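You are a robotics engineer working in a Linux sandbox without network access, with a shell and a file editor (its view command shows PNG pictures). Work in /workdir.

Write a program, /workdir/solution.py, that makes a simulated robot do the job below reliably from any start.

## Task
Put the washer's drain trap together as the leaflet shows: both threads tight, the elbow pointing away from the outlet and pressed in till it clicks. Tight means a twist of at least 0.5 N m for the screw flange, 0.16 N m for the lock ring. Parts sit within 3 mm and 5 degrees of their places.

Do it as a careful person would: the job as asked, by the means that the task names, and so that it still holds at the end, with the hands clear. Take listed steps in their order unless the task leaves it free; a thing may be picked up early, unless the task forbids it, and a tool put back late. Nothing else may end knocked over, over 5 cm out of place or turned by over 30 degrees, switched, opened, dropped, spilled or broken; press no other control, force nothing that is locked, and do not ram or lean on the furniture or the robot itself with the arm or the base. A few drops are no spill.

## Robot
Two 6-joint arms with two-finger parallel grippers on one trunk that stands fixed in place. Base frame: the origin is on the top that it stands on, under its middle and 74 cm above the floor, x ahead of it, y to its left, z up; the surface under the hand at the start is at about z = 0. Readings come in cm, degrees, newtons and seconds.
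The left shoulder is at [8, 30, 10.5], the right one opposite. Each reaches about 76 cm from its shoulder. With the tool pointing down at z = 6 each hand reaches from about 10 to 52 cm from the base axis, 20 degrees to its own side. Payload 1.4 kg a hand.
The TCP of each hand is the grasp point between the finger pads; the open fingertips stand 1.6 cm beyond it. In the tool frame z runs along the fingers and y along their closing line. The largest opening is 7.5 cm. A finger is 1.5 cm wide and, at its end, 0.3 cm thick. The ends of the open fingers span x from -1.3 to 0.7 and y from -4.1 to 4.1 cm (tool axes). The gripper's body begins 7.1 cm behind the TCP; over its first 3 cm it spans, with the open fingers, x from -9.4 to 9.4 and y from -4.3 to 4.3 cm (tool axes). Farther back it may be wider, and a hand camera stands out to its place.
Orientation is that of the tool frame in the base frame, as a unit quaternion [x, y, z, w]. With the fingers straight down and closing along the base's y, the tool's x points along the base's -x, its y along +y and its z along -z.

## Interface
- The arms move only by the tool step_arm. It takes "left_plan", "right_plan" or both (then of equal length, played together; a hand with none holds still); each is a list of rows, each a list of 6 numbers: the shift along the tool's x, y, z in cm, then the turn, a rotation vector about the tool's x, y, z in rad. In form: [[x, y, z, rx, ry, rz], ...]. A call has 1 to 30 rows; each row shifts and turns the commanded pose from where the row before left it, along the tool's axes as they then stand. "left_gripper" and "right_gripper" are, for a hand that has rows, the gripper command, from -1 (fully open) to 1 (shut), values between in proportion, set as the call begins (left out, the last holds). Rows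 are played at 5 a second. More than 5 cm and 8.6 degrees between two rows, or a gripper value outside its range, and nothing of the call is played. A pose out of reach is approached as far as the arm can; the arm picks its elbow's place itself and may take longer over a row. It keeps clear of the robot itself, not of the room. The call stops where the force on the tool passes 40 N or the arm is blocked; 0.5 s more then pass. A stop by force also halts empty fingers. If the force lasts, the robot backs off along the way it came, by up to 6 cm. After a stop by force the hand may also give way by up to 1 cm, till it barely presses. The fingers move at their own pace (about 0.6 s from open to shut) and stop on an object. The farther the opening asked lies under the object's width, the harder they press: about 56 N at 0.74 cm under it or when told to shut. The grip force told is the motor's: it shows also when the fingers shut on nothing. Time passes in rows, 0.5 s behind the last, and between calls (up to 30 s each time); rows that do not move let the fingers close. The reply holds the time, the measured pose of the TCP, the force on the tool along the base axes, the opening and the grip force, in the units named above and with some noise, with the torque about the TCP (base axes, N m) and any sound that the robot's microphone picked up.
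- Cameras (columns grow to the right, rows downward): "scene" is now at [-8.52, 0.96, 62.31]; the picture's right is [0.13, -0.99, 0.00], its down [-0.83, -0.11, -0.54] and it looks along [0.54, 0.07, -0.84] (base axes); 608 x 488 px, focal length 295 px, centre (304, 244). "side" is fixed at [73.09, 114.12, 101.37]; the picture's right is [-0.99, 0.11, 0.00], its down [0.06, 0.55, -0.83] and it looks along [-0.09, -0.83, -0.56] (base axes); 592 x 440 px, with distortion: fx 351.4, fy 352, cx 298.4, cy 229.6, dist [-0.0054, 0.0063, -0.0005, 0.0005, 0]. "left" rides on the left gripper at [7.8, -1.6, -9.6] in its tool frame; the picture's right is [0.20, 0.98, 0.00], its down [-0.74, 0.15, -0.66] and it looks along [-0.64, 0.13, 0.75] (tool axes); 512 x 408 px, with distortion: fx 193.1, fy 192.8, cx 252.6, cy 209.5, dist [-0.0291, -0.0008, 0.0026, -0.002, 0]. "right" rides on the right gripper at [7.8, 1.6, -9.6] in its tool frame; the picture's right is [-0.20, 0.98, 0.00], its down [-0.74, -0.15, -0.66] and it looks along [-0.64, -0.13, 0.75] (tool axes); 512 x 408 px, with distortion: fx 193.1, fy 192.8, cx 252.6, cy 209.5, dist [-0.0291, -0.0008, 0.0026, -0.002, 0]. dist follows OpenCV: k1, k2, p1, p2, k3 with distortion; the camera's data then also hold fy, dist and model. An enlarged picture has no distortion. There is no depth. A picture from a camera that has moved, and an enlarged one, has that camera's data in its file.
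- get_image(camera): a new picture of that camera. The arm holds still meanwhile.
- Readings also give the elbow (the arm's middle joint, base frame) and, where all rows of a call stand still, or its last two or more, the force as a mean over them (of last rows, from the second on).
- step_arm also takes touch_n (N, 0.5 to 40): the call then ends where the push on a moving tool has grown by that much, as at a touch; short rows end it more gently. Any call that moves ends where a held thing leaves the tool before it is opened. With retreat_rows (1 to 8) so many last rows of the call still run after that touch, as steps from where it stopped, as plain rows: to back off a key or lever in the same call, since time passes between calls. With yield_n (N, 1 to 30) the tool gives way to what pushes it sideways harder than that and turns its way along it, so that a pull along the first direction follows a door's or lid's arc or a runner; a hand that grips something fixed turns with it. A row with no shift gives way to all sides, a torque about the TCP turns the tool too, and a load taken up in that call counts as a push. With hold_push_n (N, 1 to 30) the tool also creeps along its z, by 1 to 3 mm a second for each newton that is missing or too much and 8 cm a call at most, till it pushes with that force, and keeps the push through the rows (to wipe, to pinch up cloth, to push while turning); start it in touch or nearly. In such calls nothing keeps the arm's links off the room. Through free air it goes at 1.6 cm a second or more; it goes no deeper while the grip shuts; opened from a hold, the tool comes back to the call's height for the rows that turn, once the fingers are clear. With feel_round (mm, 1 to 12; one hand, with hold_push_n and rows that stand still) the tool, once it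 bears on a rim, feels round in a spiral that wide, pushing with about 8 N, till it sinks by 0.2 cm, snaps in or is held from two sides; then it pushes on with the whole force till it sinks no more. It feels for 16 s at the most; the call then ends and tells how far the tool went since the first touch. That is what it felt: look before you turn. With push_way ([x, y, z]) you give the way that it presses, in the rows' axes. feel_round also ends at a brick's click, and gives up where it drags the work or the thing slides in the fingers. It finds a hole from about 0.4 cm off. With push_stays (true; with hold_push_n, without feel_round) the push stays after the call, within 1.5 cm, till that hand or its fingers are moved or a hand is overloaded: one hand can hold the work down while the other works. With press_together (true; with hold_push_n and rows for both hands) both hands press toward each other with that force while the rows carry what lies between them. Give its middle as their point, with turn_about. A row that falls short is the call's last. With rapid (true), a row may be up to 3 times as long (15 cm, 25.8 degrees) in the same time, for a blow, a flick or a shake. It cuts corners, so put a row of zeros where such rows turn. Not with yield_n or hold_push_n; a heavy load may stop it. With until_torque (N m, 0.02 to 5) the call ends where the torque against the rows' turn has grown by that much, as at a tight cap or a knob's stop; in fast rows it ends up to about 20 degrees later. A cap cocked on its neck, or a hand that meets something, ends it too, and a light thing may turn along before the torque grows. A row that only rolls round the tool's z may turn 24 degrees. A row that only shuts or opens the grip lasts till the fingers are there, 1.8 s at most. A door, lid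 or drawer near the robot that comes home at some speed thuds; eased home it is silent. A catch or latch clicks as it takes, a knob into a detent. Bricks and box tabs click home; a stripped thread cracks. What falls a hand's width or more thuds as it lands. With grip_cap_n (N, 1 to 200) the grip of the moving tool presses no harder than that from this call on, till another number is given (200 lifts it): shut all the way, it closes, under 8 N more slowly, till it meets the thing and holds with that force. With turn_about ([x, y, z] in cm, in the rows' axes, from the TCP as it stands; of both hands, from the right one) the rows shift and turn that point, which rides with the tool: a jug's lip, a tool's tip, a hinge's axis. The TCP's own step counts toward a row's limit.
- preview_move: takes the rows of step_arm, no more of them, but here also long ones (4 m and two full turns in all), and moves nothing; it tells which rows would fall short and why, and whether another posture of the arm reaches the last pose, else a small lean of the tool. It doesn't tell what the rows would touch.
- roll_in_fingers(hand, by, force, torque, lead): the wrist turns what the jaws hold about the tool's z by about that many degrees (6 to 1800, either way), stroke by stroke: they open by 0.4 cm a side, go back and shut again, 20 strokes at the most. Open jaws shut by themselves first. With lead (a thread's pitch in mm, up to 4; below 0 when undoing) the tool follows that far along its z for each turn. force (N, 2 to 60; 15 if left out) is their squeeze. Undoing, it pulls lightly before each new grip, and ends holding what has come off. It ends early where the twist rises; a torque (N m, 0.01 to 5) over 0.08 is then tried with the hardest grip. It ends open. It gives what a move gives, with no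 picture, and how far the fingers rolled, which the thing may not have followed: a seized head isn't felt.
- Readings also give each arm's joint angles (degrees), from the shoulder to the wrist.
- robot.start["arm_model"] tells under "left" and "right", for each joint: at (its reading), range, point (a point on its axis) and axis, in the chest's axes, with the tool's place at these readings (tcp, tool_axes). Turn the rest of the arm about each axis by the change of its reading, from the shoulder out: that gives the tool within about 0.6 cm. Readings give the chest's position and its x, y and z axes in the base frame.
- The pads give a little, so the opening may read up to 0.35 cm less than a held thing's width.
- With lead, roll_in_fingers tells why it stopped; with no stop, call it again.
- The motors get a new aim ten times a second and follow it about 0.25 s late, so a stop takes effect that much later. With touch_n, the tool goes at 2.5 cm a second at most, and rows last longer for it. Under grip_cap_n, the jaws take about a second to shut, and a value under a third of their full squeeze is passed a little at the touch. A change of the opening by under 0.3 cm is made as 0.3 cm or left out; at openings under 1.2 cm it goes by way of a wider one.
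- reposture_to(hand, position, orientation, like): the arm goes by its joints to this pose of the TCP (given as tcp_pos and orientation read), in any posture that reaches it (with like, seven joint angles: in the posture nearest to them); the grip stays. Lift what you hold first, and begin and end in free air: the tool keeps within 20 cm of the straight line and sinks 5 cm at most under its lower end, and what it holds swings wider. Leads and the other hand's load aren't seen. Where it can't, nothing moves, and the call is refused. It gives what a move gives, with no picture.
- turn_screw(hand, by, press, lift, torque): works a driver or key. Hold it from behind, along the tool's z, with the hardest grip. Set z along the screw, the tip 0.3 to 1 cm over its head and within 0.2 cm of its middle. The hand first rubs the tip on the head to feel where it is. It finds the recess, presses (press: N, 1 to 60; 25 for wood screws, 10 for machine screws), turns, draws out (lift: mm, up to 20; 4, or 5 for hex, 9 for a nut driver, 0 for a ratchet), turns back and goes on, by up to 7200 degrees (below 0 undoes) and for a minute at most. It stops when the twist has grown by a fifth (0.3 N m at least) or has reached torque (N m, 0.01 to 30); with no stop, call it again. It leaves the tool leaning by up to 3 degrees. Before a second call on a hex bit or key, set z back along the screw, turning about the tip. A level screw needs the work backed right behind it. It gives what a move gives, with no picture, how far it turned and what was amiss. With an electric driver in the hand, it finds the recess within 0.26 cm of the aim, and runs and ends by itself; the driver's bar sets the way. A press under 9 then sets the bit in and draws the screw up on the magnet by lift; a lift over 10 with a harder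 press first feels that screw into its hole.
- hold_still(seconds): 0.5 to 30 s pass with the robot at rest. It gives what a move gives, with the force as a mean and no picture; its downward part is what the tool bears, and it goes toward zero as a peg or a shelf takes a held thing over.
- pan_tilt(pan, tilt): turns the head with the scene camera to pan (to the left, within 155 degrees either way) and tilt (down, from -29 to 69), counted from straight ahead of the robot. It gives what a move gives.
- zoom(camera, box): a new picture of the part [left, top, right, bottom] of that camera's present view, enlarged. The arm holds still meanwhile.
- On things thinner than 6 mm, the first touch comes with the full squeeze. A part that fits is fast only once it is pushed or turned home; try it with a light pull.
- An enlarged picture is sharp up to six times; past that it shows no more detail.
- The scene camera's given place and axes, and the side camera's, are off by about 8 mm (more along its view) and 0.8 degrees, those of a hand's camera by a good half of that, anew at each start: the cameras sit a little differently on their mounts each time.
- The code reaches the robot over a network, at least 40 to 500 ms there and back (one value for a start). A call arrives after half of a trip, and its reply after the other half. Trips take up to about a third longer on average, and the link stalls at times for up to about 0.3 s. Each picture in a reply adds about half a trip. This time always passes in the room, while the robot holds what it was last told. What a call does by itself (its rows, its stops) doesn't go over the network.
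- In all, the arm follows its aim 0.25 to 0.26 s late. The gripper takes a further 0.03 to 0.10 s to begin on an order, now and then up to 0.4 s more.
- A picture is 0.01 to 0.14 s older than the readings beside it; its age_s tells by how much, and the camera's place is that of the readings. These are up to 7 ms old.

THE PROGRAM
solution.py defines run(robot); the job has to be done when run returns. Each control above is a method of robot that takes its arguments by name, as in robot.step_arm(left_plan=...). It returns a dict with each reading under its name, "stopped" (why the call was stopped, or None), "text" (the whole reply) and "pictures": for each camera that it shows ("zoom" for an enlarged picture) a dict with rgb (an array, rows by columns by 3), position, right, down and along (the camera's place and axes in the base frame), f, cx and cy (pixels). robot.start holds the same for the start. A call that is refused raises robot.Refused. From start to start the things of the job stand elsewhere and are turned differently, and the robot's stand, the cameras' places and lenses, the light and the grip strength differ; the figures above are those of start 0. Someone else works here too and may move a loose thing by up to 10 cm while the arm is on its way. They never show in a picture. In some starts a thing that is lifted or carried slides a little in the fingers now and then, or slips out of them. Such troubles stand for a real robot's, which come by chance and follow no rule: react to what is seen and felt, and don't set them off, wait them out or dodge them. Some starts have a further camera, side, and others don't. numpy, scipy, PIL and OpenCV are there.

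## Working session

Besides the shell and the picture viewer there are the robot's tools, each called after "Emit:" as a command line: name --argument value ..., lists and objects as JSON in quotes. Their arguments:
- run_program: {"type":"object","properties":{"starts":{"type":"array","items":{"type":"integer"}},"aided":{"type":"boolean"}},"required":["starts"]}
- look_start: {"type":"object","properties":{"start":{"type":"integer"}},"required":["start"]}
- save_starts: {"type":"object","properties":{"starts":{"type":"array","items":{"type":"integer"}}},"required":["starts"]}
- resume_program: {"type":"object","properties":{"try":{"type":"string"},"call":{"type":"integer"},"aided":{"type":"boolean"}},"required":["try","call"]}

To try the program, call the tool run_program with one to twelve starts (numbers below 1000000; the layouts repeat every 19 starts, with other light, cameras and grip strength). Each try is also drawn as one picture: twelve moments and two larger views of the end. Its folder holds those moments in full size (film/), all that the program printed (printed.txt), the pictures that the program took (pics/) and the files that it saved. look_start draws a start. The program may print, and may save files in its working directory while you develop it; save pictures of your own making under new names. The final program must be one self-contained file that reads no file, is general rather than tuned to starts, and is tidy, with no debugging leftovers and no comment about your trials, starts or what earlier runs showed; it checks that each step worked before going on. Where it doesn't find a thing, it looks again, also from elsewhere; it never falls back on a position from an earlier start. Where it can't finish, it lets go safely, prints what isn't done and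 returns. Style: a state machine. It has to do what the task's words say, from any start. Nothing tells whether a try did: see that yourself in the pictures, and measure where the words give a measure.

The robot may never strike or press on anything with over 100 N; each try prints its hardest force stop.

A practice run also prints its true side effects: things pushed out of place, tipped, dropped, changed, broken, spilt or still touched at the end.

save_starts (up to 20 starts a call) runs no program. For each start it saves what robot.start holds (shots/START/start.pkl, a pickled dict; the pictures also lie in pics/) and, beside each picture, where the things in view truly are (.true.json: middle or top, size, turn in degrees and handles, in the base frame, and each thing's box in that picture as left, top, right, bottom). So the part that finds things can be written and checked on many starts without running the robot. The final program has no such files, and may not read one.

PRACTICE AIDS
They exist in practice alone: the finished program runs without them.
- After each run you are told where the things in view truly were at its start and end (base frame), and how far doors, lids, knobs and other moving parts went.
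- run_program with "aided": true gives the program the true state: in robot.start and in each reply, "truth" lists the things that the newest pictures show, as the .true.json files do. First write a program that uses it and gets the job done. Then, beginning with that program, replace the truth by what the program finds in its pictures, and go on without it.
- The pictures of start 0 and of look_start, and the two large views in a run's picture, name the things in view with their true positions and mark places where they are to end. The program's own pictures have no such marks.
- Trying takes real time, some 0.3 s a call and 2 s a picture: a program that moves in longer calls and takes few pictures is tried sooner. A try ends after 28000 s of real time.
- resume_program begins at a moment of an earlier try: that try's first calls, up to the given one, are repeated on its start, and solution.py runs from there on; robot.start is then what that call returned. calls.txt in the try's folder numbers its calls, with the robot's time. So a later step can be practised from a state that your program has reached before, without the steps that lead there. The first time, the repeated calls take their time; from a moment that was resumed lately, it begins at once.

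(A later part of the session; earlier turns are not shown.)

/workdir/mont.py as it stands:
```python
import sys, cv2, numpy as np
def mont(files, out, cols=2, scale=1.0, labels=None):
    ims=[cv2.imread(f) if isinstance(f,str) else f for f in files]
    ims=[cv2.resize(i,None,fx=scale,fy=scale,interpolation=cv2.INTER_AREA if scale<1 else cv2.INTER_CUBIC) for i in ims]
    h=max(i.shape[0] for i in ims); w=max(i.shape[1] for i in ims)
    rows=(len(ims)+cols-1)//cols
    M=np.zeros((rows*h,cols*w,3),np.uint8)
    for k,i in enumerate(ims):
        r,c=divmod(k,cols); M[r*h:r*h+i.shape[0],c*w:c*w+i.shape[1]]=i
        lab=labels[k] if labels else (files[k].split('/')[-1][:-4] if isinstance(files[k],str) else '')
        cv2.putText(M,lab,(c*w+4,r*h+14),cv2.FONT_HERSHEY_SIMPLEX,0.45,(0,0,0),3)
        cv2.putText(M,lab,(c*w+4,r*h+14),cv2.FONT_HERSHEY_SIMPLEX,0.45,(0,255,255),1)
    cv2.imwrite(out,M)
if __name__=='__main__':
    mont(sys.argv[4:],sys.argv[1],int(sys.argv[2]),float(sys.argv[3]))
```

```bash
cd /workdir; ls runs; head -40 runs/003_start0/printed.txt | cut -c1-400 | grep -v '^right\|^chest'; sed -n 40,52p runs/003_start0/printed.txt | cut -c1-600
```

```text
001_start0
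003_start0
/workdir/runs/003_start0 2 3.13.15 (main, Aug  5 2026, 12:25:43) [GCC 15.3.0]
start 0.0 [39.83, 29.38, 11.34] [-0.001, 1.0, -0.005, -0.005] [0.6, 25.2, 0.0, 76.4, 79.0, 89.3, 0.8] [-0.2, -0.4, 0.2] None ['scene', 'right', 'left', 'side']
t: 0.8
left_tcp_pos: [39.83, 29.38, 11.34]
left_orientation: [-0.001, 1.0, -0.005, -0.005]
left_wrist_force: [-0.5, 0.8, 0.3]
left_mean force: [-0.14, -0.29, -0.27]
left_torque: [0.02, 0.0, 0.01]
left_gripper_width: 7.5
left_grasp_force: 0.0
left_joint angles: [0.6, 25.2, 0.0, 76.4, 79.0, 89.3, 0.8]
left_elbow: [19.21, 29.8, 34.42]
left joints allow a turn about the tool's z of: [120.0, -120.0]
head pan, tilt: [7.3, 57.2]
0.6877243518829346
zero 1.6 [39.83, 29.38, 11.34] [-0.002, 1.0, -0.005, -0.005] [0.6, 25.2, 0.0, 76.4, 79.0, 89.3, 0.8] [-0.2, -0.4, -0.6] None []
zero 2.3 [39.83, 29.38, 11.34] [-0.002, 1.0, -0.005, -0.005] [0.6, 25.2, 0.0, 76.4, 79.0, 89.4, 0.8] [0.8, 0.3, -0.8] None []
up.1 3.1 [39.8, 29.37, 11.35] [-0.001, 1.0, -0.005, -0.005] [0.7, 25.2, 0.0, 76.4, 79.0, 89.3, 0.8] [-1.8, 0.0, -1.4] None []
up.1 3.9 [39.75, 29.41, 11.46] [-0.002, 1.0, -0.005, -0.006] [0.6, 25.2, 0.0, 76.2, 79.3, 89.3, 0.8] [-3.6, 0.8, -3.2] None []
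up.1 4.6 [39.72, 29.4, 11.62] [-0.002, 1.0, -0.005, -0.007] [0.6, 25.2, 0.0, 75.8, 79.7, 89.3, 0.8] [-4.8, -0.7, -2.3] None []
up.1 5.4 [39.59, 29.37, 11.71] [-0.002, 1.0, -0.005, -0.009] [0.6, 25.2, 0.0, 75.7, 80.1, 89.3, 0.8] [-3.2, -0.1, -3.1] None []
up.1 6.2 [39.66, 29.39, 11.95] [-0.002, 1.0, -0.005, -0.008] [0.6, 25.2, 0.0, 75.1, 80.6, 89.3, 0.8] [-4.4, -0.5, -2.7] None []
up.1 6.9 [39.76, 29.38, 12.28] [-0.002, 1.0, -0.005, -0.005] [0.6, 25.2, 0.0, 74.3, 81.1, 89.3, 0.8] [-3.9, -0.1, -2.8] None []
y.1 7.7 [39.7, 29.43, 12.34] [-0.002, 1.0, -0.005, -0.006] [0.6, 25.2, 0.0, 74.2, 81.3, 89.3, 0.8] [-4.8, -0.4, -3.6] None []
y.1 8.5 [39.78, 29.42, 12.4] [-0.002, 1.0, -0.005, -0.005] [0.5, 25.2, 0.0, 74.0, 81.3, 89.4, 0.7] [-1.1, -0.3, -1.4] None []
y.1 9.2 [39.78, 29.44, 12.4] [-0.002, 1.0, -0.005, -0.005] [0.5, 25.2, 0.0, 74.0, 81.3, 89.4, 0.7] [-2.5, -0.3, -2.3] None []
y.1 10.0 [39.78, 29.57, 12.39] [-0.003, 1.0, -0.005, -0.004] [0.4, 25.2, 0.0, 74.0, 81.3, 89.4, 0.6] [-2.3, -0.5, -1.6] None []
y.1 10.8 [39.77, 29.68, 12.42] [-0.003, 1.0, -0.005, -0.004] [0.2, 25.2, 0.0, 74.0, 81.3, 89.4, 0.5] [-2.1, 0.1, -1.2] None []
y.1 11.5 [39.77, 29.69, 12.42] [-0.003, 1.0, -0.005, -0.004] [0.2, 25.2, 0.0, 74.0, 81.3, 89.4, 0.4] [-1.4, -0.7, -1.3] None []
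y.1 11.5 [39.77, 29.69, 12.42] [-0.003, 1.0, -0.005, -0.004] [0.2, 25.2, 0.0, 74.0, 81.3, 89.4, 0.4] [-1.4, -0.7, -1.3] None []
y.1 12.3 [39.76, 29.78, 12.41] [-0.003, 1.0, -0.005, -0.004] [0.0, 25.2, 0.0, 74.0, 81.3, 89.4, 0.3] [-1.9, 0.0, -1.4] None []
y.1 13.1 [39.76, 29.91, 12.41] [-0.003, 1.0, -0.005, -0.004] [-0.2, 25.2, 0.0, 74.0, 81.3, 89.4, 0.1] [-2.1, -1.3, -0.6] None []
-y.1 13.8 [39.76, 29.9, 12.41] [-0.003, 1.0, -0.005, -0.004] [-0.2, 25.2, 0.0, 74.0, 81.3, 89.4, 0.1] [-2.4, -0.6, -2.1] None []
-y.1 14.6 [39.77, 29.89, 12.42] [-0.003, 1.0, -0.005, -0.004] [-0.1, 25.2, 0.0, 73.9, 81.3, 89.4, 0.1] [-1.1, 0.2, -1.2] None []
-y.1 15.4 [39.78, 29.84, 12.41] [-0.002, 1.0, -0.005, -0.004] [-0.1, 25.2, 0.0, 73.9, 81.3, 89.4, 0.2] [-2.5, -0.1, -0.2] None []
-y.1 16.1 [39.78, 29.82, 12.41] [-0.002, 1.0, -0.005, -0.004] [0.0, 25.2, 0.0, 73.9, 81.3, 89.4, 0.2] [-1.7, -0.8, -1.2] None []
-y.1 16.9 [39.79, 29.75, 12.43] [-0.001, 1.0, -0.005, -0.004] [0.1, 25.2, 0.0, 73.9, 81.3, 89.4, 0.2] [-1.1, 0.3, -0.2] None []
-y.1 17.7 [39.8, 29.72, 12.43] [-0.001, 1.0, -0.005, -0.004] [0.1, 25.2, 0.0, 73.9, 81.3, 89.4, 0.2] [-1.4, -0.1, -1.3] None []
-y.1 18.4 [39.79, 29.68, 12.43] [0.0, 1.0, -0.005, -0.004] [0.2, 25.2, 0.0, 73.9, 81.4, 89.4, 0.2] [-2.7, 0.7, -1.6] None []
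-y.1 19.2 [39.79, 29.67, 12.43] [0.0, 1.0, -0.005, -0.004] [0.2, 25.2, 0.0, 73.9, 81.4, 89.3, 0.2] [-1.6, 1.2, -1.9] None []
hold 21.8 [39.8, 29.66, 12.44] [0.0, 1.0, -0.005, -0.004] [0.2, 25.2, 0.0, 73.9, 81.4, 89.3, 0.2] [-1.8, -0.2, -0.5] None []
x5 23.3 [34.87, 29.68, 12.43] [0.0, 1.0, -0.005, -0.016] [0.2, 14.9, 0.0, 88.2, 78.7, 89.3, 0.2] [6.6, 0.3, 2.1] None []
```

```bash
mkdir -p /workdir/src; cd /workdir/src; cat > kin.py <<'EOF'
import numpy as np
from scipy.spatial.transform import Rotation as Rot

def unit(v):
    v = np.asarray(v, float)
    return v / np.maximum(np.linalg.norm(v, axis=-1, keepdims=True), 1e-12)
def rot(v): return Rot.from_rotvec(v).as_matrix()
def rotvec(R): return Rot.from_matrix(R).as_rotvec()
def pose(R=None, p=(0,0,0)):
    T = np.eye(4)
    if R is not None: T[:3,:3] = R
    T[:3,3] = p
    return T
def inv(T): return pose(T[:3,:3].T, -T[:3,:3].T @ T[:3,3])
def apply(T, P): return np.asarray(P) @ T[:3,:3].T + T[:3,3]
def tool_R(azimuth, pitch, roll=0., side=0.):
    """deg. pitch>0: fingers lean outward along azimuth"""
    D = np.diag([-1.,1,-1])
    return rot([0,0,np.radians(azimuth)]) @ rot([0,-np.radians(pitch),0]) @ rot([np.radians(side),0,0]) @ D @ rot([0,0,np.radians(roll)])

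class Kin:
    def __init__(s, start, side):
        m = start['arm_model'][side]; k=[0,1,3,4,5,6]
        C = pose(np.array(start['chest axes']).T, start['chest position'])
        s.at = np.radians(m['at'])[k]; s.lim = np.radians(m['range'])[k]
        s.pt = apply(C, np.array(m['point'])[k]); s.ax = unit(np.array(m['axis'])[k] @ C[:3,:3].T)
        s.T0 = C @ pose(Rot.from_matrix(np.array(m['tool_axes']).T).as_matrix(), m['tcp'])
    def chain(s, q):
        G = np.eye(4); pts=[]; axs=[]
        for i in range(6):
            pts.append(apply(G, s.pt[i])); axs.append(G[:3,:3] @ s.ax[i])
            R = rot(s.ax[i]*(q[i]-s.at[i])); G = G @ pose(R, s.pt[i]-R@s.pt[i])
        return G @ s.T0, np.array(pts), np.array(axs)
    def fk(s, q): return s.chain(q)[0]
    def jac(s,q):
        T,p,a = s.chain(q)
        return T, np.vstack([np.cross(a, T[:3,3]-p).T, a.T])
    def ik(s, T, q0=None):
        q = (s.at if q0 is None else q0).copy()
        for _ in range(60):
            F,J = s.jac(q)
            e = np.r_[T[:3,3]-F[:3,3], rotvec(T[:3,:3]@F[:3,:3].T)]
            if np.abs(e).max()<1e-5: break
            d = np.linalg.solve(J.T@J+1e-4*np.eye(6), J.T@e)
            q = q + d*min(1,0.3/np.abs(d).max())
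        return q, np.abs(e).max()<1e-3 and (q>s.lim[:,0]).all() and (q<s.lim[:,1]).all()

def reading(r, side):
    return pose(Rot.from_quat(r[side+'_orientation']).as_matrix(), r[side+'_tcp_pos'])
def joints(r, side): return np.radians(r[side+'_joint angles'])[[0,1,3,4,5,6]]
def row(A,B):
    D = inv(A)@B
    return [float(v) for v in np.r_[D[:3,3], rotvec(D[:3,:3])]]

class Arm:
    def __init__(s, robot, side, log):
        s.robot=robot; s.side=side; s.k=Kin(robot.start,side); s.r=robot.start; s.cmd=reading(s.r,side); s.qc=s.k.ik(s.cmd,joints(s.r,side))[0]; s.log=log
    def play(s, Ts, **kw):
        for i in range(0,len(Ts),30):
            rows=[]
            for T in Ts[i:i+30]: rows.append(row(s.cmd,T)); s.cmd=T
            s.r=s.robot.step_arm(**{s.side+'_plan':rows}, **kw)
            s.qc=s.k.ik(s.cmd,s.qc)[0]
            s.log.append(('move',s.side,s.cmd.copy(),s.qc.copy(),{k:v for k,v in s.r.items() if k not in('truth','pictures')}))
            if s.r['stopped'] or 'reach' in s.r['text']: print('!!',s.r['stopped'],[l for l in s.r['text'].split('\n') if 'reach' in l])
        return s.r
    def goq(s,q,step=3.,**kw):
        q0=s.qc; n=1
        while True:
            Ts=[s.k.fk(q0+(q-q0)*t) for t in np.linspace(0,1,n+1)]
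            rows=np.array([row(a,b) for a,b in zip(Ts,Ts[1:])])
            if np.linalg.norm(rows[:,:3],axis=1).max()<step and np.linalg.norm(rows[:,3:],axis=1).max()<0.14: break
            n+=1
        return s.play(Ts[1:],**kw)
    def go(s,T,**kw):
        q,ok=s.k.ik(T,s.qc)
        if not ok: print('unreachable',np.degrees(q).round()); return None
        return s.goq(q,**kw)
    def shot(s,box=(20,0,492,380),cam=None):
        r=s.robot.zoom(camera=cam or s.side,box=list(box)); p=r['pictures']['zoom']
        s.log.append(('shot',cam or s.side,s.side,s.qc.copy(),{k:v for k,v in s.r.items() if k not in('truth','pictures')},p,r.get('truth')))
        return p
CAM={'left':pose(np.array([[.2,.98,0],[-.74,.15,-.66],[-.64,.13,.75]]).T,[7.8,-1.6,-9.6]),'right':pose(np.array([[-.2,.98,0],[-.74,-.15,-.66],[-.64,-.13,.75]]).T,[7.8,1.6,-9.6])}
def campose(p): return pose(Rot.from_matrix(np.array([p['right'],p['down'],p['along']]).T).as_matrix(),p['position'])
EOF
cd ..; cat > solution.py <<'EOF'
import sys,pickle; sys.path.insert(0,'/workdir/src')
from kin import *
def run(robot):
    log=[('start',robot.start)]
    L,R=Arm(robot,'left',log),Arm(robot,'right',log)
    tr={t['name']:t for t in robot.start['truth']}
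    pot=np.array(tr['trap pot']['centre'])+[0,-1.6,4]
    rng=np.random.default_rng(1)
    try:
      for A in (L,R):
        y0=A.k.pt[0][1]; sg=np.sign(y0)
        home=A.qc.copy()
        A.go(pose(tool_R(0,20),[36,y0,22]))
        n=0
        while n<14:
            p=np.array([rng.uniform(16,42),rng.uniform(-5,38)*sg+pot[1]*0.5,rng.uniform(17,30)])
            az=np.degrees(np.arctan2(p[1]-y0,p[0]-6))
            T=pose(tool_R(az,rng.uniform(5,45),rng.uniform(-100,100),rng.uniform(-35,35)),p)
            q,ok=A.k.ik(T,A.qc)
            if not ok or q[3]>np.radians(86) or abs(q[5])>np.radians(110) or np.hypot(p[0]-6,p[1]-y0)<16: continue
            c=apply(inv(T@CAM[A.side]),pot); u,v=c[:2]/c[2]*193+[252,209]
            if c[2]<0 or not(130<u<380 and 60<v<170): continue
            A.goq(q); A.shot(); n+=1
        A.go(pose(tool_R(0,20),[30,y0+5*sg,24]))
    finally:
        pickle.dump(log,open('log.pkl','wb'))
EOF
```

```text
(no output)
```

Emit:
run_program --starts '[0,4,11]' --aided true

```text
start 0: the program ran to its end; ended at 87 s after 60 calls; force stops 0; side effects: none; picture: runs/004_start0/film.png
truly, at the start (base frame, cm): water seal cup middle [44.9, -10.6, 3.7], turned 0.0 degrees; flange gasket middle [40.0, 28.0, 2.4], turned -90.0 degrees; odour pipe middle [40.5, -20.3, 5.6], turned -37.0 degrees; lint basket middle [25.0, 19.5, 3.6], turned -90.0 degrees; rubber bush middle [13.9, 19.7, 1.1], turned -38.0 degrees; screw flange middle [28.5, -15.8, 3.3], turned -90.0 degrees; lock ring middle [21.9, 32.3, 2.6], turned -96.0 degrees; hose elbow middle [16.3, 5.0, 1.7], turned 36.0 degrees; yellow t-shirt middle [35.0, -48.1, 0.2], its own corners (two of the hem, then the upper outer ends) [[51.7, -25.0, 0.2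], [18.4, -25.0, 0.2], [9.8, -59.6, 0.3], [60.2, -59.6, 0.3]], the middle of its top edge [35.0, -68.4, 0.2], 100% lying open; trap pot middle [36.5, 7.6, 5.5], turned -90.0 degrees; trap board middle [34.5, 7.0, 1.5], turned -90.0 degrees; trap leaflet middle [62.7, 10.8, 13.3], turned -94.0 degrees
truly, at the end (base frame, cm): water seal cup middle [44.9, -10.6, 3.7], turned 0.0 degrees; flange gasket middle [40.0, 28.0, 2.4], turned -90.0 degrees; odour pipe middle [40.5, -20.3, 5.6], turned -37.0 degrees; lint basket middle [25.0, 19.5, 3.6], turned -90.0 degrees; rubber bush middle [13.9, 19.7, 1.1], turned -38.0 degrees; screw flange middle [28.5, -15.8, 3.3], turned -90.0 degrees; lock ring middle [21.9, 32.3, 2.6], turned -96.0 degrees; hose elbow middle [16.3, 5.0, 1.7], turned 36.0 degrees; yellow t-shirt middle [35.0, -48.1, 0.2], its own corners (two of the hem, then the upper outer ends) [[51.7, -25.0, 0.2], [18.4, -25.0, 0.2], [9.8, -59.6, 0.3], [60.2, -59.6, 0.3]], the middle of its top edge [35.0, -68.4, 0.2], 100% lying open; trap pot middle [36.5, 7.6, 5.5], turned -90.0 degrees; trap board middle [34.5, 7.0, 1.5], turned -90.0 degrees; trap leaflet middle [62.7, 10.8, 13.3], turned -94.0 degrees

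start 4: the program ran to its end; ended at 93 s after 60 calls; force stops 0; side effects: none; picture: runs/004_start4/film.png
truly, at the start (base frame, cm): water seal cup middle [45.6, -21.8, 3.7], turned 144.0 degrees; flange gasket middle [40.0, 13.0, 2.4], turned -90.0 degrees; odour pipe middle [46.8, -30.3, 5.6], turned -95.0 degrees; lint basket middle [17.3, -4.3, 2.7], turned -130.0 degrees; rubber bush middle [21.4, 3.2, 2.0], turned 67.0 degrees; screw flange middle [25.3, -30.7, 3.3], turned -132.0 degrees; hose elbow middle [15.5, -15.3, 1.7], turned 100.0 degrees; trap pot middle [36.5, -7.4, 5.5], turned -90.0 degrees; trap board middle [34.5, -8.0, 1.5], turned -90.0 degrees; trap leaflet middle [62.2, -15.6, 13.3], turned -88.0 degrees; yellow t-shirt middle [35.0, -63.1, 0.2], its own corners (two of the hem, then the upper outer ends) [[51.7, -40.0, 0.2], [18.4, -40.0, 0.2], [9.8, -74.6, 0.3], [60.2, -74.6, 0.3]], the middle of its top edge [35.0, -83.4, 0.2], 100% lying open
truly, at the end (base frame, cm): water seal cup middle [45.6, -21.8, 3.7], turned 144.0 degrees; flange gasket middle [40.0, 13.0, 2.4], turned -90.0 degrees; odour pipe middle [46.8, -30.3, 5.6], turned -95.0 degrees; lint basket middle [17.3, -4.3, 2.7], turned -130.0 degrees; rubber bush middle [21.4, 3.2, 2.0], turned 67.0 degrees; screw flange middle [25.3, -30.7, 3.3], turned -132.0 degrees; lock ring middle [19.8, 12.1, 2.4], turned 103.0 degrees; hose elbow middle [15.5, -15.3, 1.7], turned 100.0 degrees; trap pot middle [36.5, -7.4, 5.5], turned -90.0 degrees; trap board middle [34.5, -8.0, 1.5], turned -90.0 degrees; yellow t-shirt middle [35.0, -63.1, 0.2], its own corners (two of the hem, then the upper outer ends) [[51.7, -40.0, 0.2], [18.4, -40.0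, 0.2], [9.8, -74.6, 0.3], [60.2, -74.6, 0.3]], the middle of its top edge [35.0, -83.4, 0.2], 100% lying open; trap leaflet middle [62.2, -15.6, 13.3], turned -88.0 degrees

start 11: the program ran to its end; ended at 106 s after 60 calls; force stops 0; side effects: none; picture: runs/004_start11/film.png
truly, at the start (base frame, cm): water seal cup middle [42.5, -17.5, 3.7], turned -90.0 degrees; flange gasket middle [40.0, 18.0, 2.4], turned -90.0 degrees; odour pipe middle [42.9, -27.4, 5.6], turned -84.0 degrees; lint basket middle [12.7, -3.0, 2.7], turned 107.0 degrees; rubber bush middle [24.5, 1.0, 2.0], turned -90.0 degrees; screw flange middle [29.7, -24.8, 3.3], turned -166.0 degrees; lock ring middle [24.9, 19.2, 2.6], turned -19.0 degrees; hose elbow middle [17.6, -12.1, 1.9], turned 175.0 degrees; trap pot middle [36.5, -2.4, 5.5], turned -90.0 degrees; trap board middle [34.5, -3.0, 1.5], turned -90.0 degrees; yellow t-shirt middle [35.0, -58.1, 0.2], its own corners (two of the hem, then the upper outer ends) [[51.7, -35.0, 0.2], [18.4, -35.0, 0.2], [9.8, -69.6, 0.3], [60.2, -69.6, 0.3]], the middle of its top edge [35.0, -78.4, 0.2], 100% lying open; trap leaflet middle [64.2, -8.7, 13.3], turned -99.0 degrees
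truly, at the end (base frame, cm): water seal cup middle [42.5, -17.5, 3.7], turned -90.0 degrees; flange gasket middle [40.0, 18.0, 2.4], turned -90.0 degrees; odour pipe middle [42.9, -27.4, 5.6], turned -84.0 degrees; lint basket middle [12.7, -3.0, 2.7], turned 107.0 degrees; rubber bush middle [24.5, 1.0, 2.0], turned -90.0 degrees; screw flange middle [29.7, -24.8, 3.3], turned -166.0 degrees; lock ring middle [24.9, 19.2, 2.6], turned -19.0 degrees; hose elbow middle [17.6, -12.1, 1.9], turned 175.0 degrees; yellow t-shirt middle [35.0, -58.1, 0.2], its own corners (two of the hem, then the upper outer ends) [[51.7, -35.0, 0.2], [18.4, -35.0, 0.2], [9.8, -69.6, 0.3], [60.2, -69.6, 0.3]], the middle of its top edge [35.0, -78.4, 0.2], 100% lying open; trap pot middle [36.5, -2.4, 5.5], turned -90.0 degrees; trap board middle [34.5, -3.0, 1.5], turned -90.0 degrees; trap leaflet middle [64.2, -8.7, 13.3], turned -99.0 degrees
```

```bash
cd /workdir; ls runs/004_start0/pics | head -12; python3 mont.py tmp/a.png 4 0.8 $(ls runs/004_start0/pics/*zoom.png | sed -n '1,6p;15,20p')
```

```text
000_left.json
000_left.png
000_right.json
000_right.png
000_scene.json
000_scene.png
000_side.json
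000_side.png
003_zoom.json
003_zoom.png
006_zoom.json
006_zoom.png
```

View /workdir/tmp/a.png

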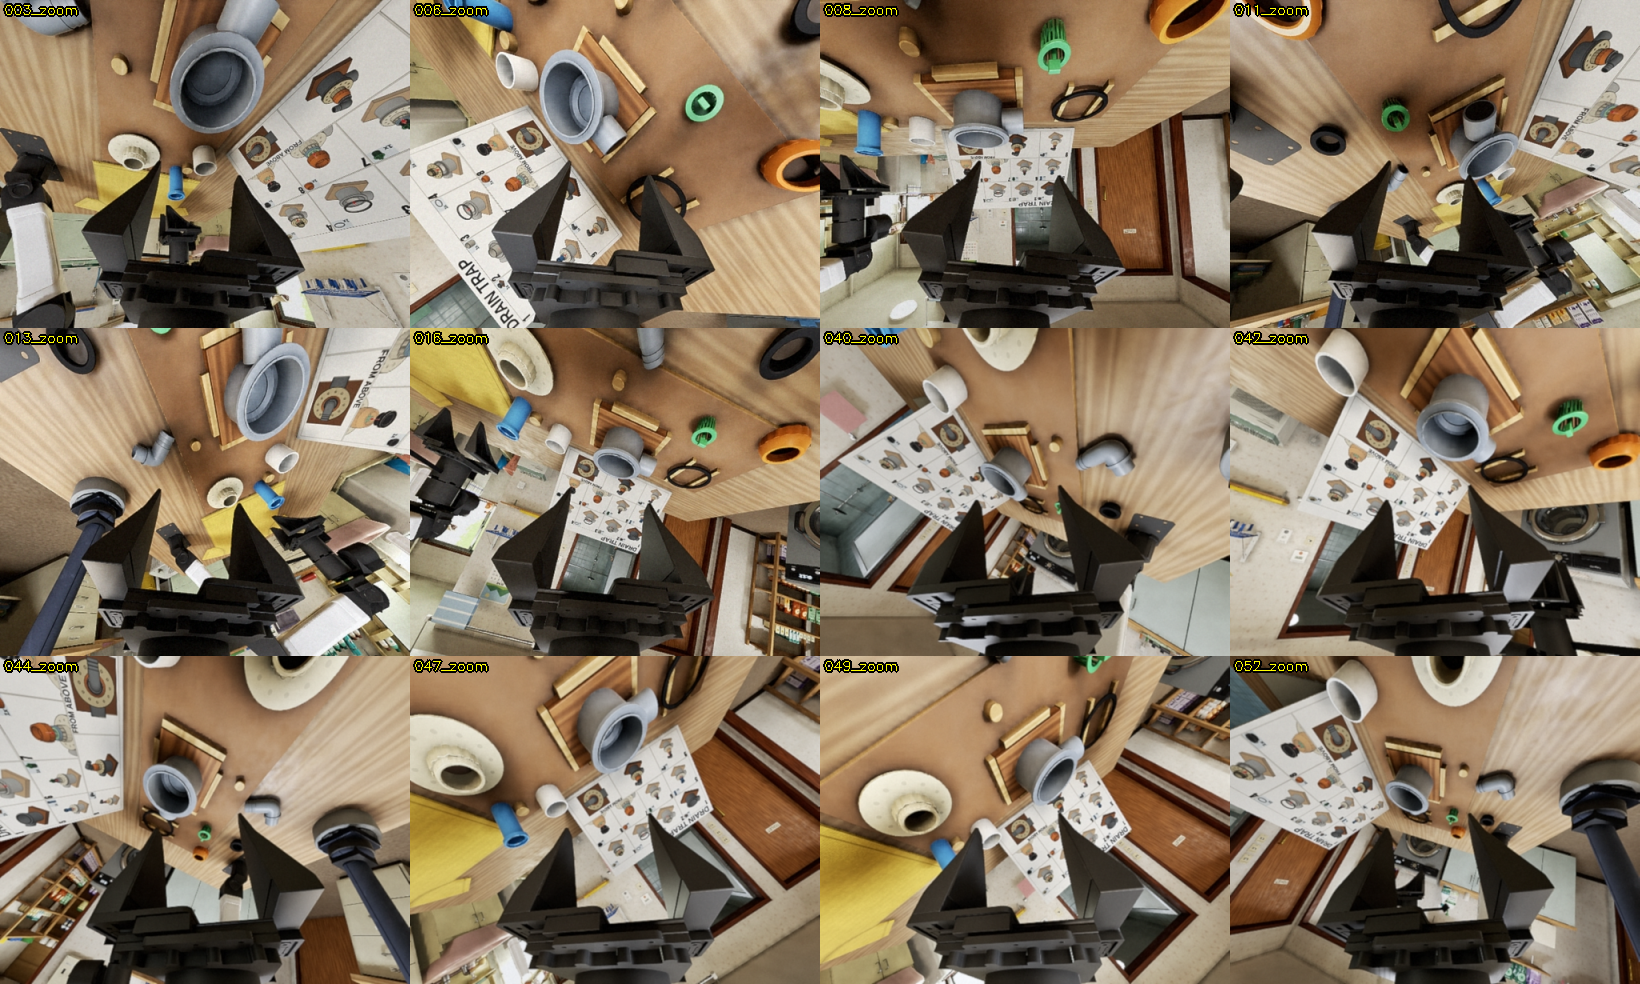

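```bash
cd /workdir; cat > solution.py <<'EOF'
import sys,pickle; sys.path.insert(0,'/workdir/src')
from kin import *
def box_at(p,P,rad):
    c=apply(inv(campose(p)),P); u,v=c[:2]/c[2]*p['f']+[p['cx'],p['cy']]; w=rad/c[2]*p['f']
    return [float(x) for x in (u-w*1.25,v-w,u+w*1.25,v+w)]
def run(robot):
    log=[('start',robot.start)]
    L,R=Arm(robot,'left',log),Arm(robot,'right',log)
    sc=robot.start['pictures']['scene']
    try:
        R.go(pose(tool_R(0,20),[36,-30,22]))
        L.go(pose(tool_R(0,20),[36,30,22]))
        for g in (-1,-.3,.3,.8,1):
            for A in (L,R):
                A.play([A.cmd]*5,**{A.side+'_gripper':g}); print(A.side,g,A.r[A.side+'_gripper_width'],A.r[A.side+'_grasp_force'])
                A.shot((90,150,420,408)); A.shot((165,150,335,286))
        for A in (L,R): A.play([A.cmd]*5,**{A.side+'_gripper':-1})
        for T in (pose(tool_R(-60,90,0),[28,-8,32]),pose(tool_R(-60,90,90),[28,-8,32]),pose(tool_R(-60,90,-90),[28,-8,32]),pose(tool_R(-60,90,-55),[28,-8,32]),pose(tool_R(-60,90,35),[28,-8,32])):
            if L.go(T) is None: continue
            L.shot(box_at(sc,apply(T,[0,0,-10]),16),'scene')
            L.shot(box_at(sc,apply(T,[0,0,-2]),6.5),'scene')
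    finally:
        pickle.dump(log,open('log.pkl','wb'))
EOF
```

```text
(no output)
```

Emit:
run_program --starts '[0]'

```text
start 0: the program ran to its end; ended at 41 s after 46 calls; force stops 0; side effects: none; picture: runs/005_start0/film.png
truly, at the start (base frame, cm): water seal cup middle [44.9, -10.6, 3.7], turned 0.0 degrees; flange gasket middle [40.0, 28.0, 2.4], turned -90.0 degrees; odour pipe middle [40.5, -20.3, 5.6], turned -37.0 degrees; lint basket middle [25.0, 19.5, 3.6], turned -90.0 degrees; rubber bush middle [13.9, 19.7, 1.1], turned -38.0 degrees; screw flange middle [28.5, -15.8, 3.3], turned -90.0 degrees; lock ring middle [21.9, 32.3, 2.6], turned -96.0 degrees; hose elbow middle [16.3, 5.0, 1.7], turned 36.0 degrees; yellow t-shirt middle [35.0, -48.1, 0.2], its own corners (two of the hem, then the upper outer ends) [[51.7, -25.0, 0.2], [18.4, -25.0, 0.2], [9.8, -59.6, 0.3], [60.2, -59.6, 0.3]], the middle of its top edge [35.0, -68.4, 0.2], 100% lying open; trap pot middle [36.5, 7.6, 5.5], turned -90.0 degrees; trap board middle [34.5, 7.0, 1.5], turned -90.0 degrees; trap leaflet middle [62.7, 10.8, 13.3], turned -94.0 degrees
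truly, at the end (base frame, cm): water seal cup middle [44.9, -10.6, 3.7], turned 0.0 degrees; flange gasket middle [40.0, 28.0, 2.4], turned -90.0 degrees; odour pipe middle [40.5, -20.3, 5.6], turned -37.0 degrees; lint basket middle [25.0, 19.5, 3.6], turned -90.0 degrees; rubber bush middle [13.9, 19.7, 1.1], turned -38.0 degrees; screw flange middle [28.5, -15.8, 3.3], turned -90.0 degrees; lock ring middle [21.9, 32.3, 2.6], turned -96.0 degrees; hose elbow middle [16.3, 5.0, 1.7], turned 36.0 degrees; yellow t-shirt middle [35.0, -48.1, 0.2], its own corners (two of the hem, then the upper outer ends) [[51.7, -25.0, 0.2], [18.4, -25.0, 0.2], [9.8, -59.6, 0.3], [60.2, -59.6, 0.3]], the middle of its top edge [35.0, -68.4, 0.2], 100% lying open; trap pot middle [36.5, 7.6, 5.5], turned -90.0 degrees; trap board middle [34.5, 7.0, 1.5], turned -90.0 degrees; trap leaflet middle [62.7, 10.8, 13.3], turned -94.0 degrees
left -1 7.5 0.0
right -1 7.5 0.0
left -0.3 4.9 0.0
right -0.3 4.9 0.1
left 0.3 2.6 0.2
right 0.3 2.6 0.1
left 0.8 0.81 0.1
right 0.8 0.81 0.1
left 1 0.0 43.0
right 1 0.0 43.2
unreachable [  51.  -15.  128.  -23.   81. -270.]
```

```bash
cd /workdir; D=$(ls -d runs/*|tail -1); python3 mont.py tmp/a.png 3 1 $(ls $D/pics/*zoom.png | sed -n '21,30p' | sed -n '1,4p;7,10p') $(ls $D/pics/*zoom.png | sed -n '1p')
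```

```text
(no output)
```

View /workdir/tmp/a.png

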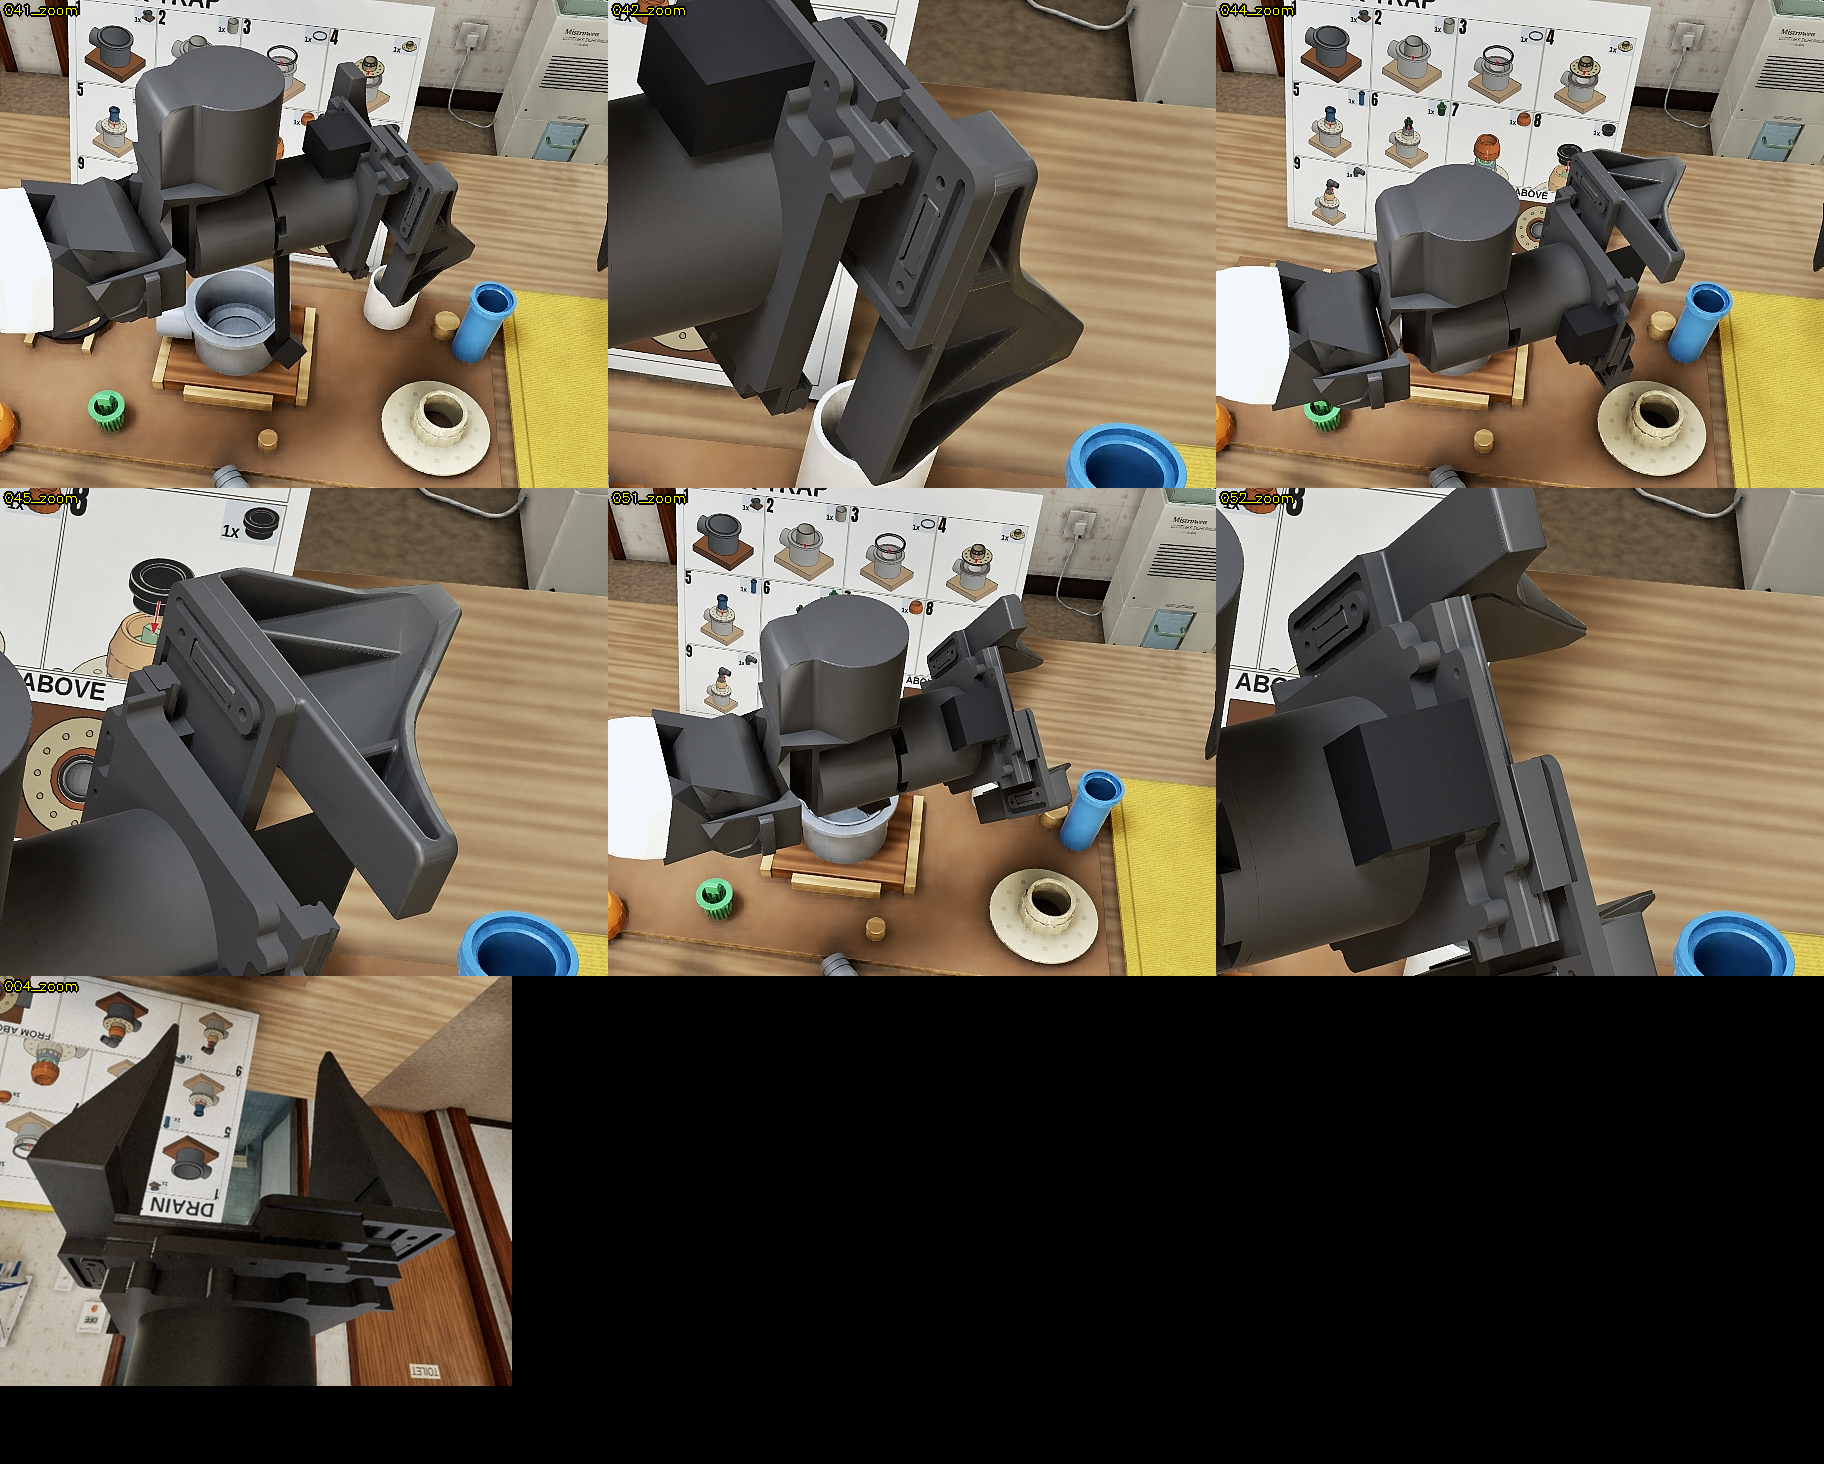

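```bash
cd /workdir; cat > solution.py <<'EOF'
import sys,pickle; sys.path.insert(0,'/workdir/src')
from kin import *
def box_at(p,P,rad):
    c=apply(inv(campose(p)),P); u,v=c[:2]/c[2]*p['f']+[p['cx'],p['cy']]; w=rad/c[2]*p['f']
    return [float(x) for x in (u-w*1.25,v-w,u+w*1.25,v+w)]
def run(robot):
    log=[('start',robot.start)]
    L,R=Arm(robot,'left',log),Arm(robot,'right',log)
    sc=robot.start['pictures']['scene']
    try:
        R.go(pose(tool_R(-20,20),[36,-45,22]))
        L.go(pose(tool_R(0,20),[36,30,22]))
        P=np.array([30,2,28.]); d=unit(sc['position']-P)
        for ax,sg in ((1,1),(0,-1),(1,-1)):
            best=None
            for a in range(0,360,10):
                e=d*sg; z=rot(d*np.radians(a))@unit(np.cross(d,[0,0,1]))
                Rm=np.array([np.cross(e,z),e,z]).T if ax==1 else np.array([e,np.cross(z,e),z]).T
                T=pose(Rm,P+z*4)
                q,ok=L.k.ik(T,L.k.at)
                if ok and z[2]<.3:
                    m=np.minimum(q-L.k.lim[:,0],L.k.lim[:,1]-q).min()
                    if best is None or m>best[0]: best=(m,q,T)
            if best is None: print('none'); continue
            L.goq(best[1]); T=best[2]
            L.shot(box_at(sc,apply(T,[-2,0,-10]),17),'scene')
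            L.shot(box_at(sc,apply(T,[-1,0,-3]),7),'scene')
    finally:
        pickle.dump(log,open('log.pkl','wb'))
EOF
cat > tmp/g.py <<'EOF'
import sys,pickle,glob,cv2; sys.path[:0]=['/workdir/src','/workdir']
from kin import *; from mont import mont
log=pickle.load(open(sorted(glob.glob('runs/*/log.pkl'))[-1],'rb'))
ims=[]
sh=[l for l in log if l[0]=='shot']
for i,l in enumerate(sh):
    p=l[5]; T=reading(l[4],'left'); im=cv2.cvtColor(p['rgb'],cv2.COLOR_RGB2BGR)
    im=(255*(im/255.)**.7).astype(np.uint8)
    M=inv(campose(p))@T
    def px(P): c=apply(M,P); return tuple((c[:2]/c[2]*p['f']+[p['cx'],p['cy']]).round().astype(int))
    st=5 if i%2==0 else 1; n=5 if i%2==0 else 8
    ax=0 if i//2!=1 else 1
    off=(3.75 if i//2==0 else -3.75) if ax==0 and i%2 else 0
    for a in range(-n,n+1):
        for b in range(-n,3):
            P=np.zeros(3); P[ax]=a*st; P[2]=b*st; P[1]+=off
            cv2.circle(im,px(P),3 if a==b==0 else 1,(0,0,255) if a==0 or b==0 else (0,255,0) if a>0 else (255,255,0),-1)
    ims.append(im)
mont(ims[0::2]+ims[1::2],'tmp/a.png',3)
EOF
```

```text
(no output)
```

Emit:
run_program --starts '[0]'

```text
start 0: the program ran to its end; ended at 12 s after 8 calls; force stops 0; side effects: none; picture: runs/006_start0/film.png
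truly, at the start (base frame, cm): water seal cup middle [44.9, -10.6, 3.7], turned 0.0 degrees; flange gasket middle [40.0, 28.0, 2.4], turned -90.0 degrees; odour pipe middle [40.5, -20.3, 5.6], turned -37.0 degrees; lint basket middle [25.0, 19.5, 3.6], turned -90.0 degrees; rubber bush middle [13.9, 19.7, 1.1], turned -38.0 degrees; screw flange middle [28.5, -15.8, 3.3], turned -90.0 degrees; lock ring middle [21.9, 32.3, 2.6], turned -96.0 degrees; hose elbow middle [16.3, 5.0, 1.7], turned 36.0 degrees; yellow t-shirt middle [35.0, -48.1, 0.2], its own corners (two of the hem, then the upper outer ends) [[51.7, -25.0, 0.2], [18.4, -25.0, 0.2], [9.8, -59.6, 0.3], [60.2, -59.6, 0.3]], the middle of its top edge [35.0, -68.4, 0.2], 100% lying open; trap pot middle [36.5, 7.6, 5.5], turned -90.0 degrees; trap board middle [34.5, 7.0, 1.5], turned -90.0 degrees; trap leaflet middle [62.7, 10.8, 13.3], turned -94.0 degrees
truly, at the end (base frame, cm): water seal cup middle [44.9, -10.6, 3.7], turned 0.0 degrees; flange gasket middle [40.0, 28.0, 2.4], turned -90.0 degrees; odour pipe middle [40.5, -20.3, 5.6], turned -37.0 degrees; lint basket middle [25.0, 19.5, 3.6], turned -90.0 degrees; rubber bush middle [13.9, 19.7, 1.1], turned -38.0 degrees; screw flange middle [28.5, -15.8, 3.3], turned -90.0 degrees; lock ring middle [21.9, 32.3, 2.6], turned -96.0 degrees; hose elbow middle [16.3, 5.0, 1.7], turned 36.0 degrees; yellow t-shirt middle [35.0, -48.1, 0.2], its own corners (two of the hem, then the upper outer ends) [[51.7, -25.0, 0.2], [18.4, -25.0, 0.2], [9.8, -59.6, 0.3], [60.2, -59.6, 0.3]], the middle of its top edge [35.0, -68.4, 0.2], 100% lying open; trap pot middle [36.5, 7.6, 5.5], turned -90.0 degrees; trap board middle [34.5, 7.0, 1.5], turned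 -90.0 degrees; trap leaflet middle [62.7, 10.8, 13.3], turned -94.0 degrees
none
```

```bash
cd /workdir; python3 tmp/g.py
```

```text
(no output)
```

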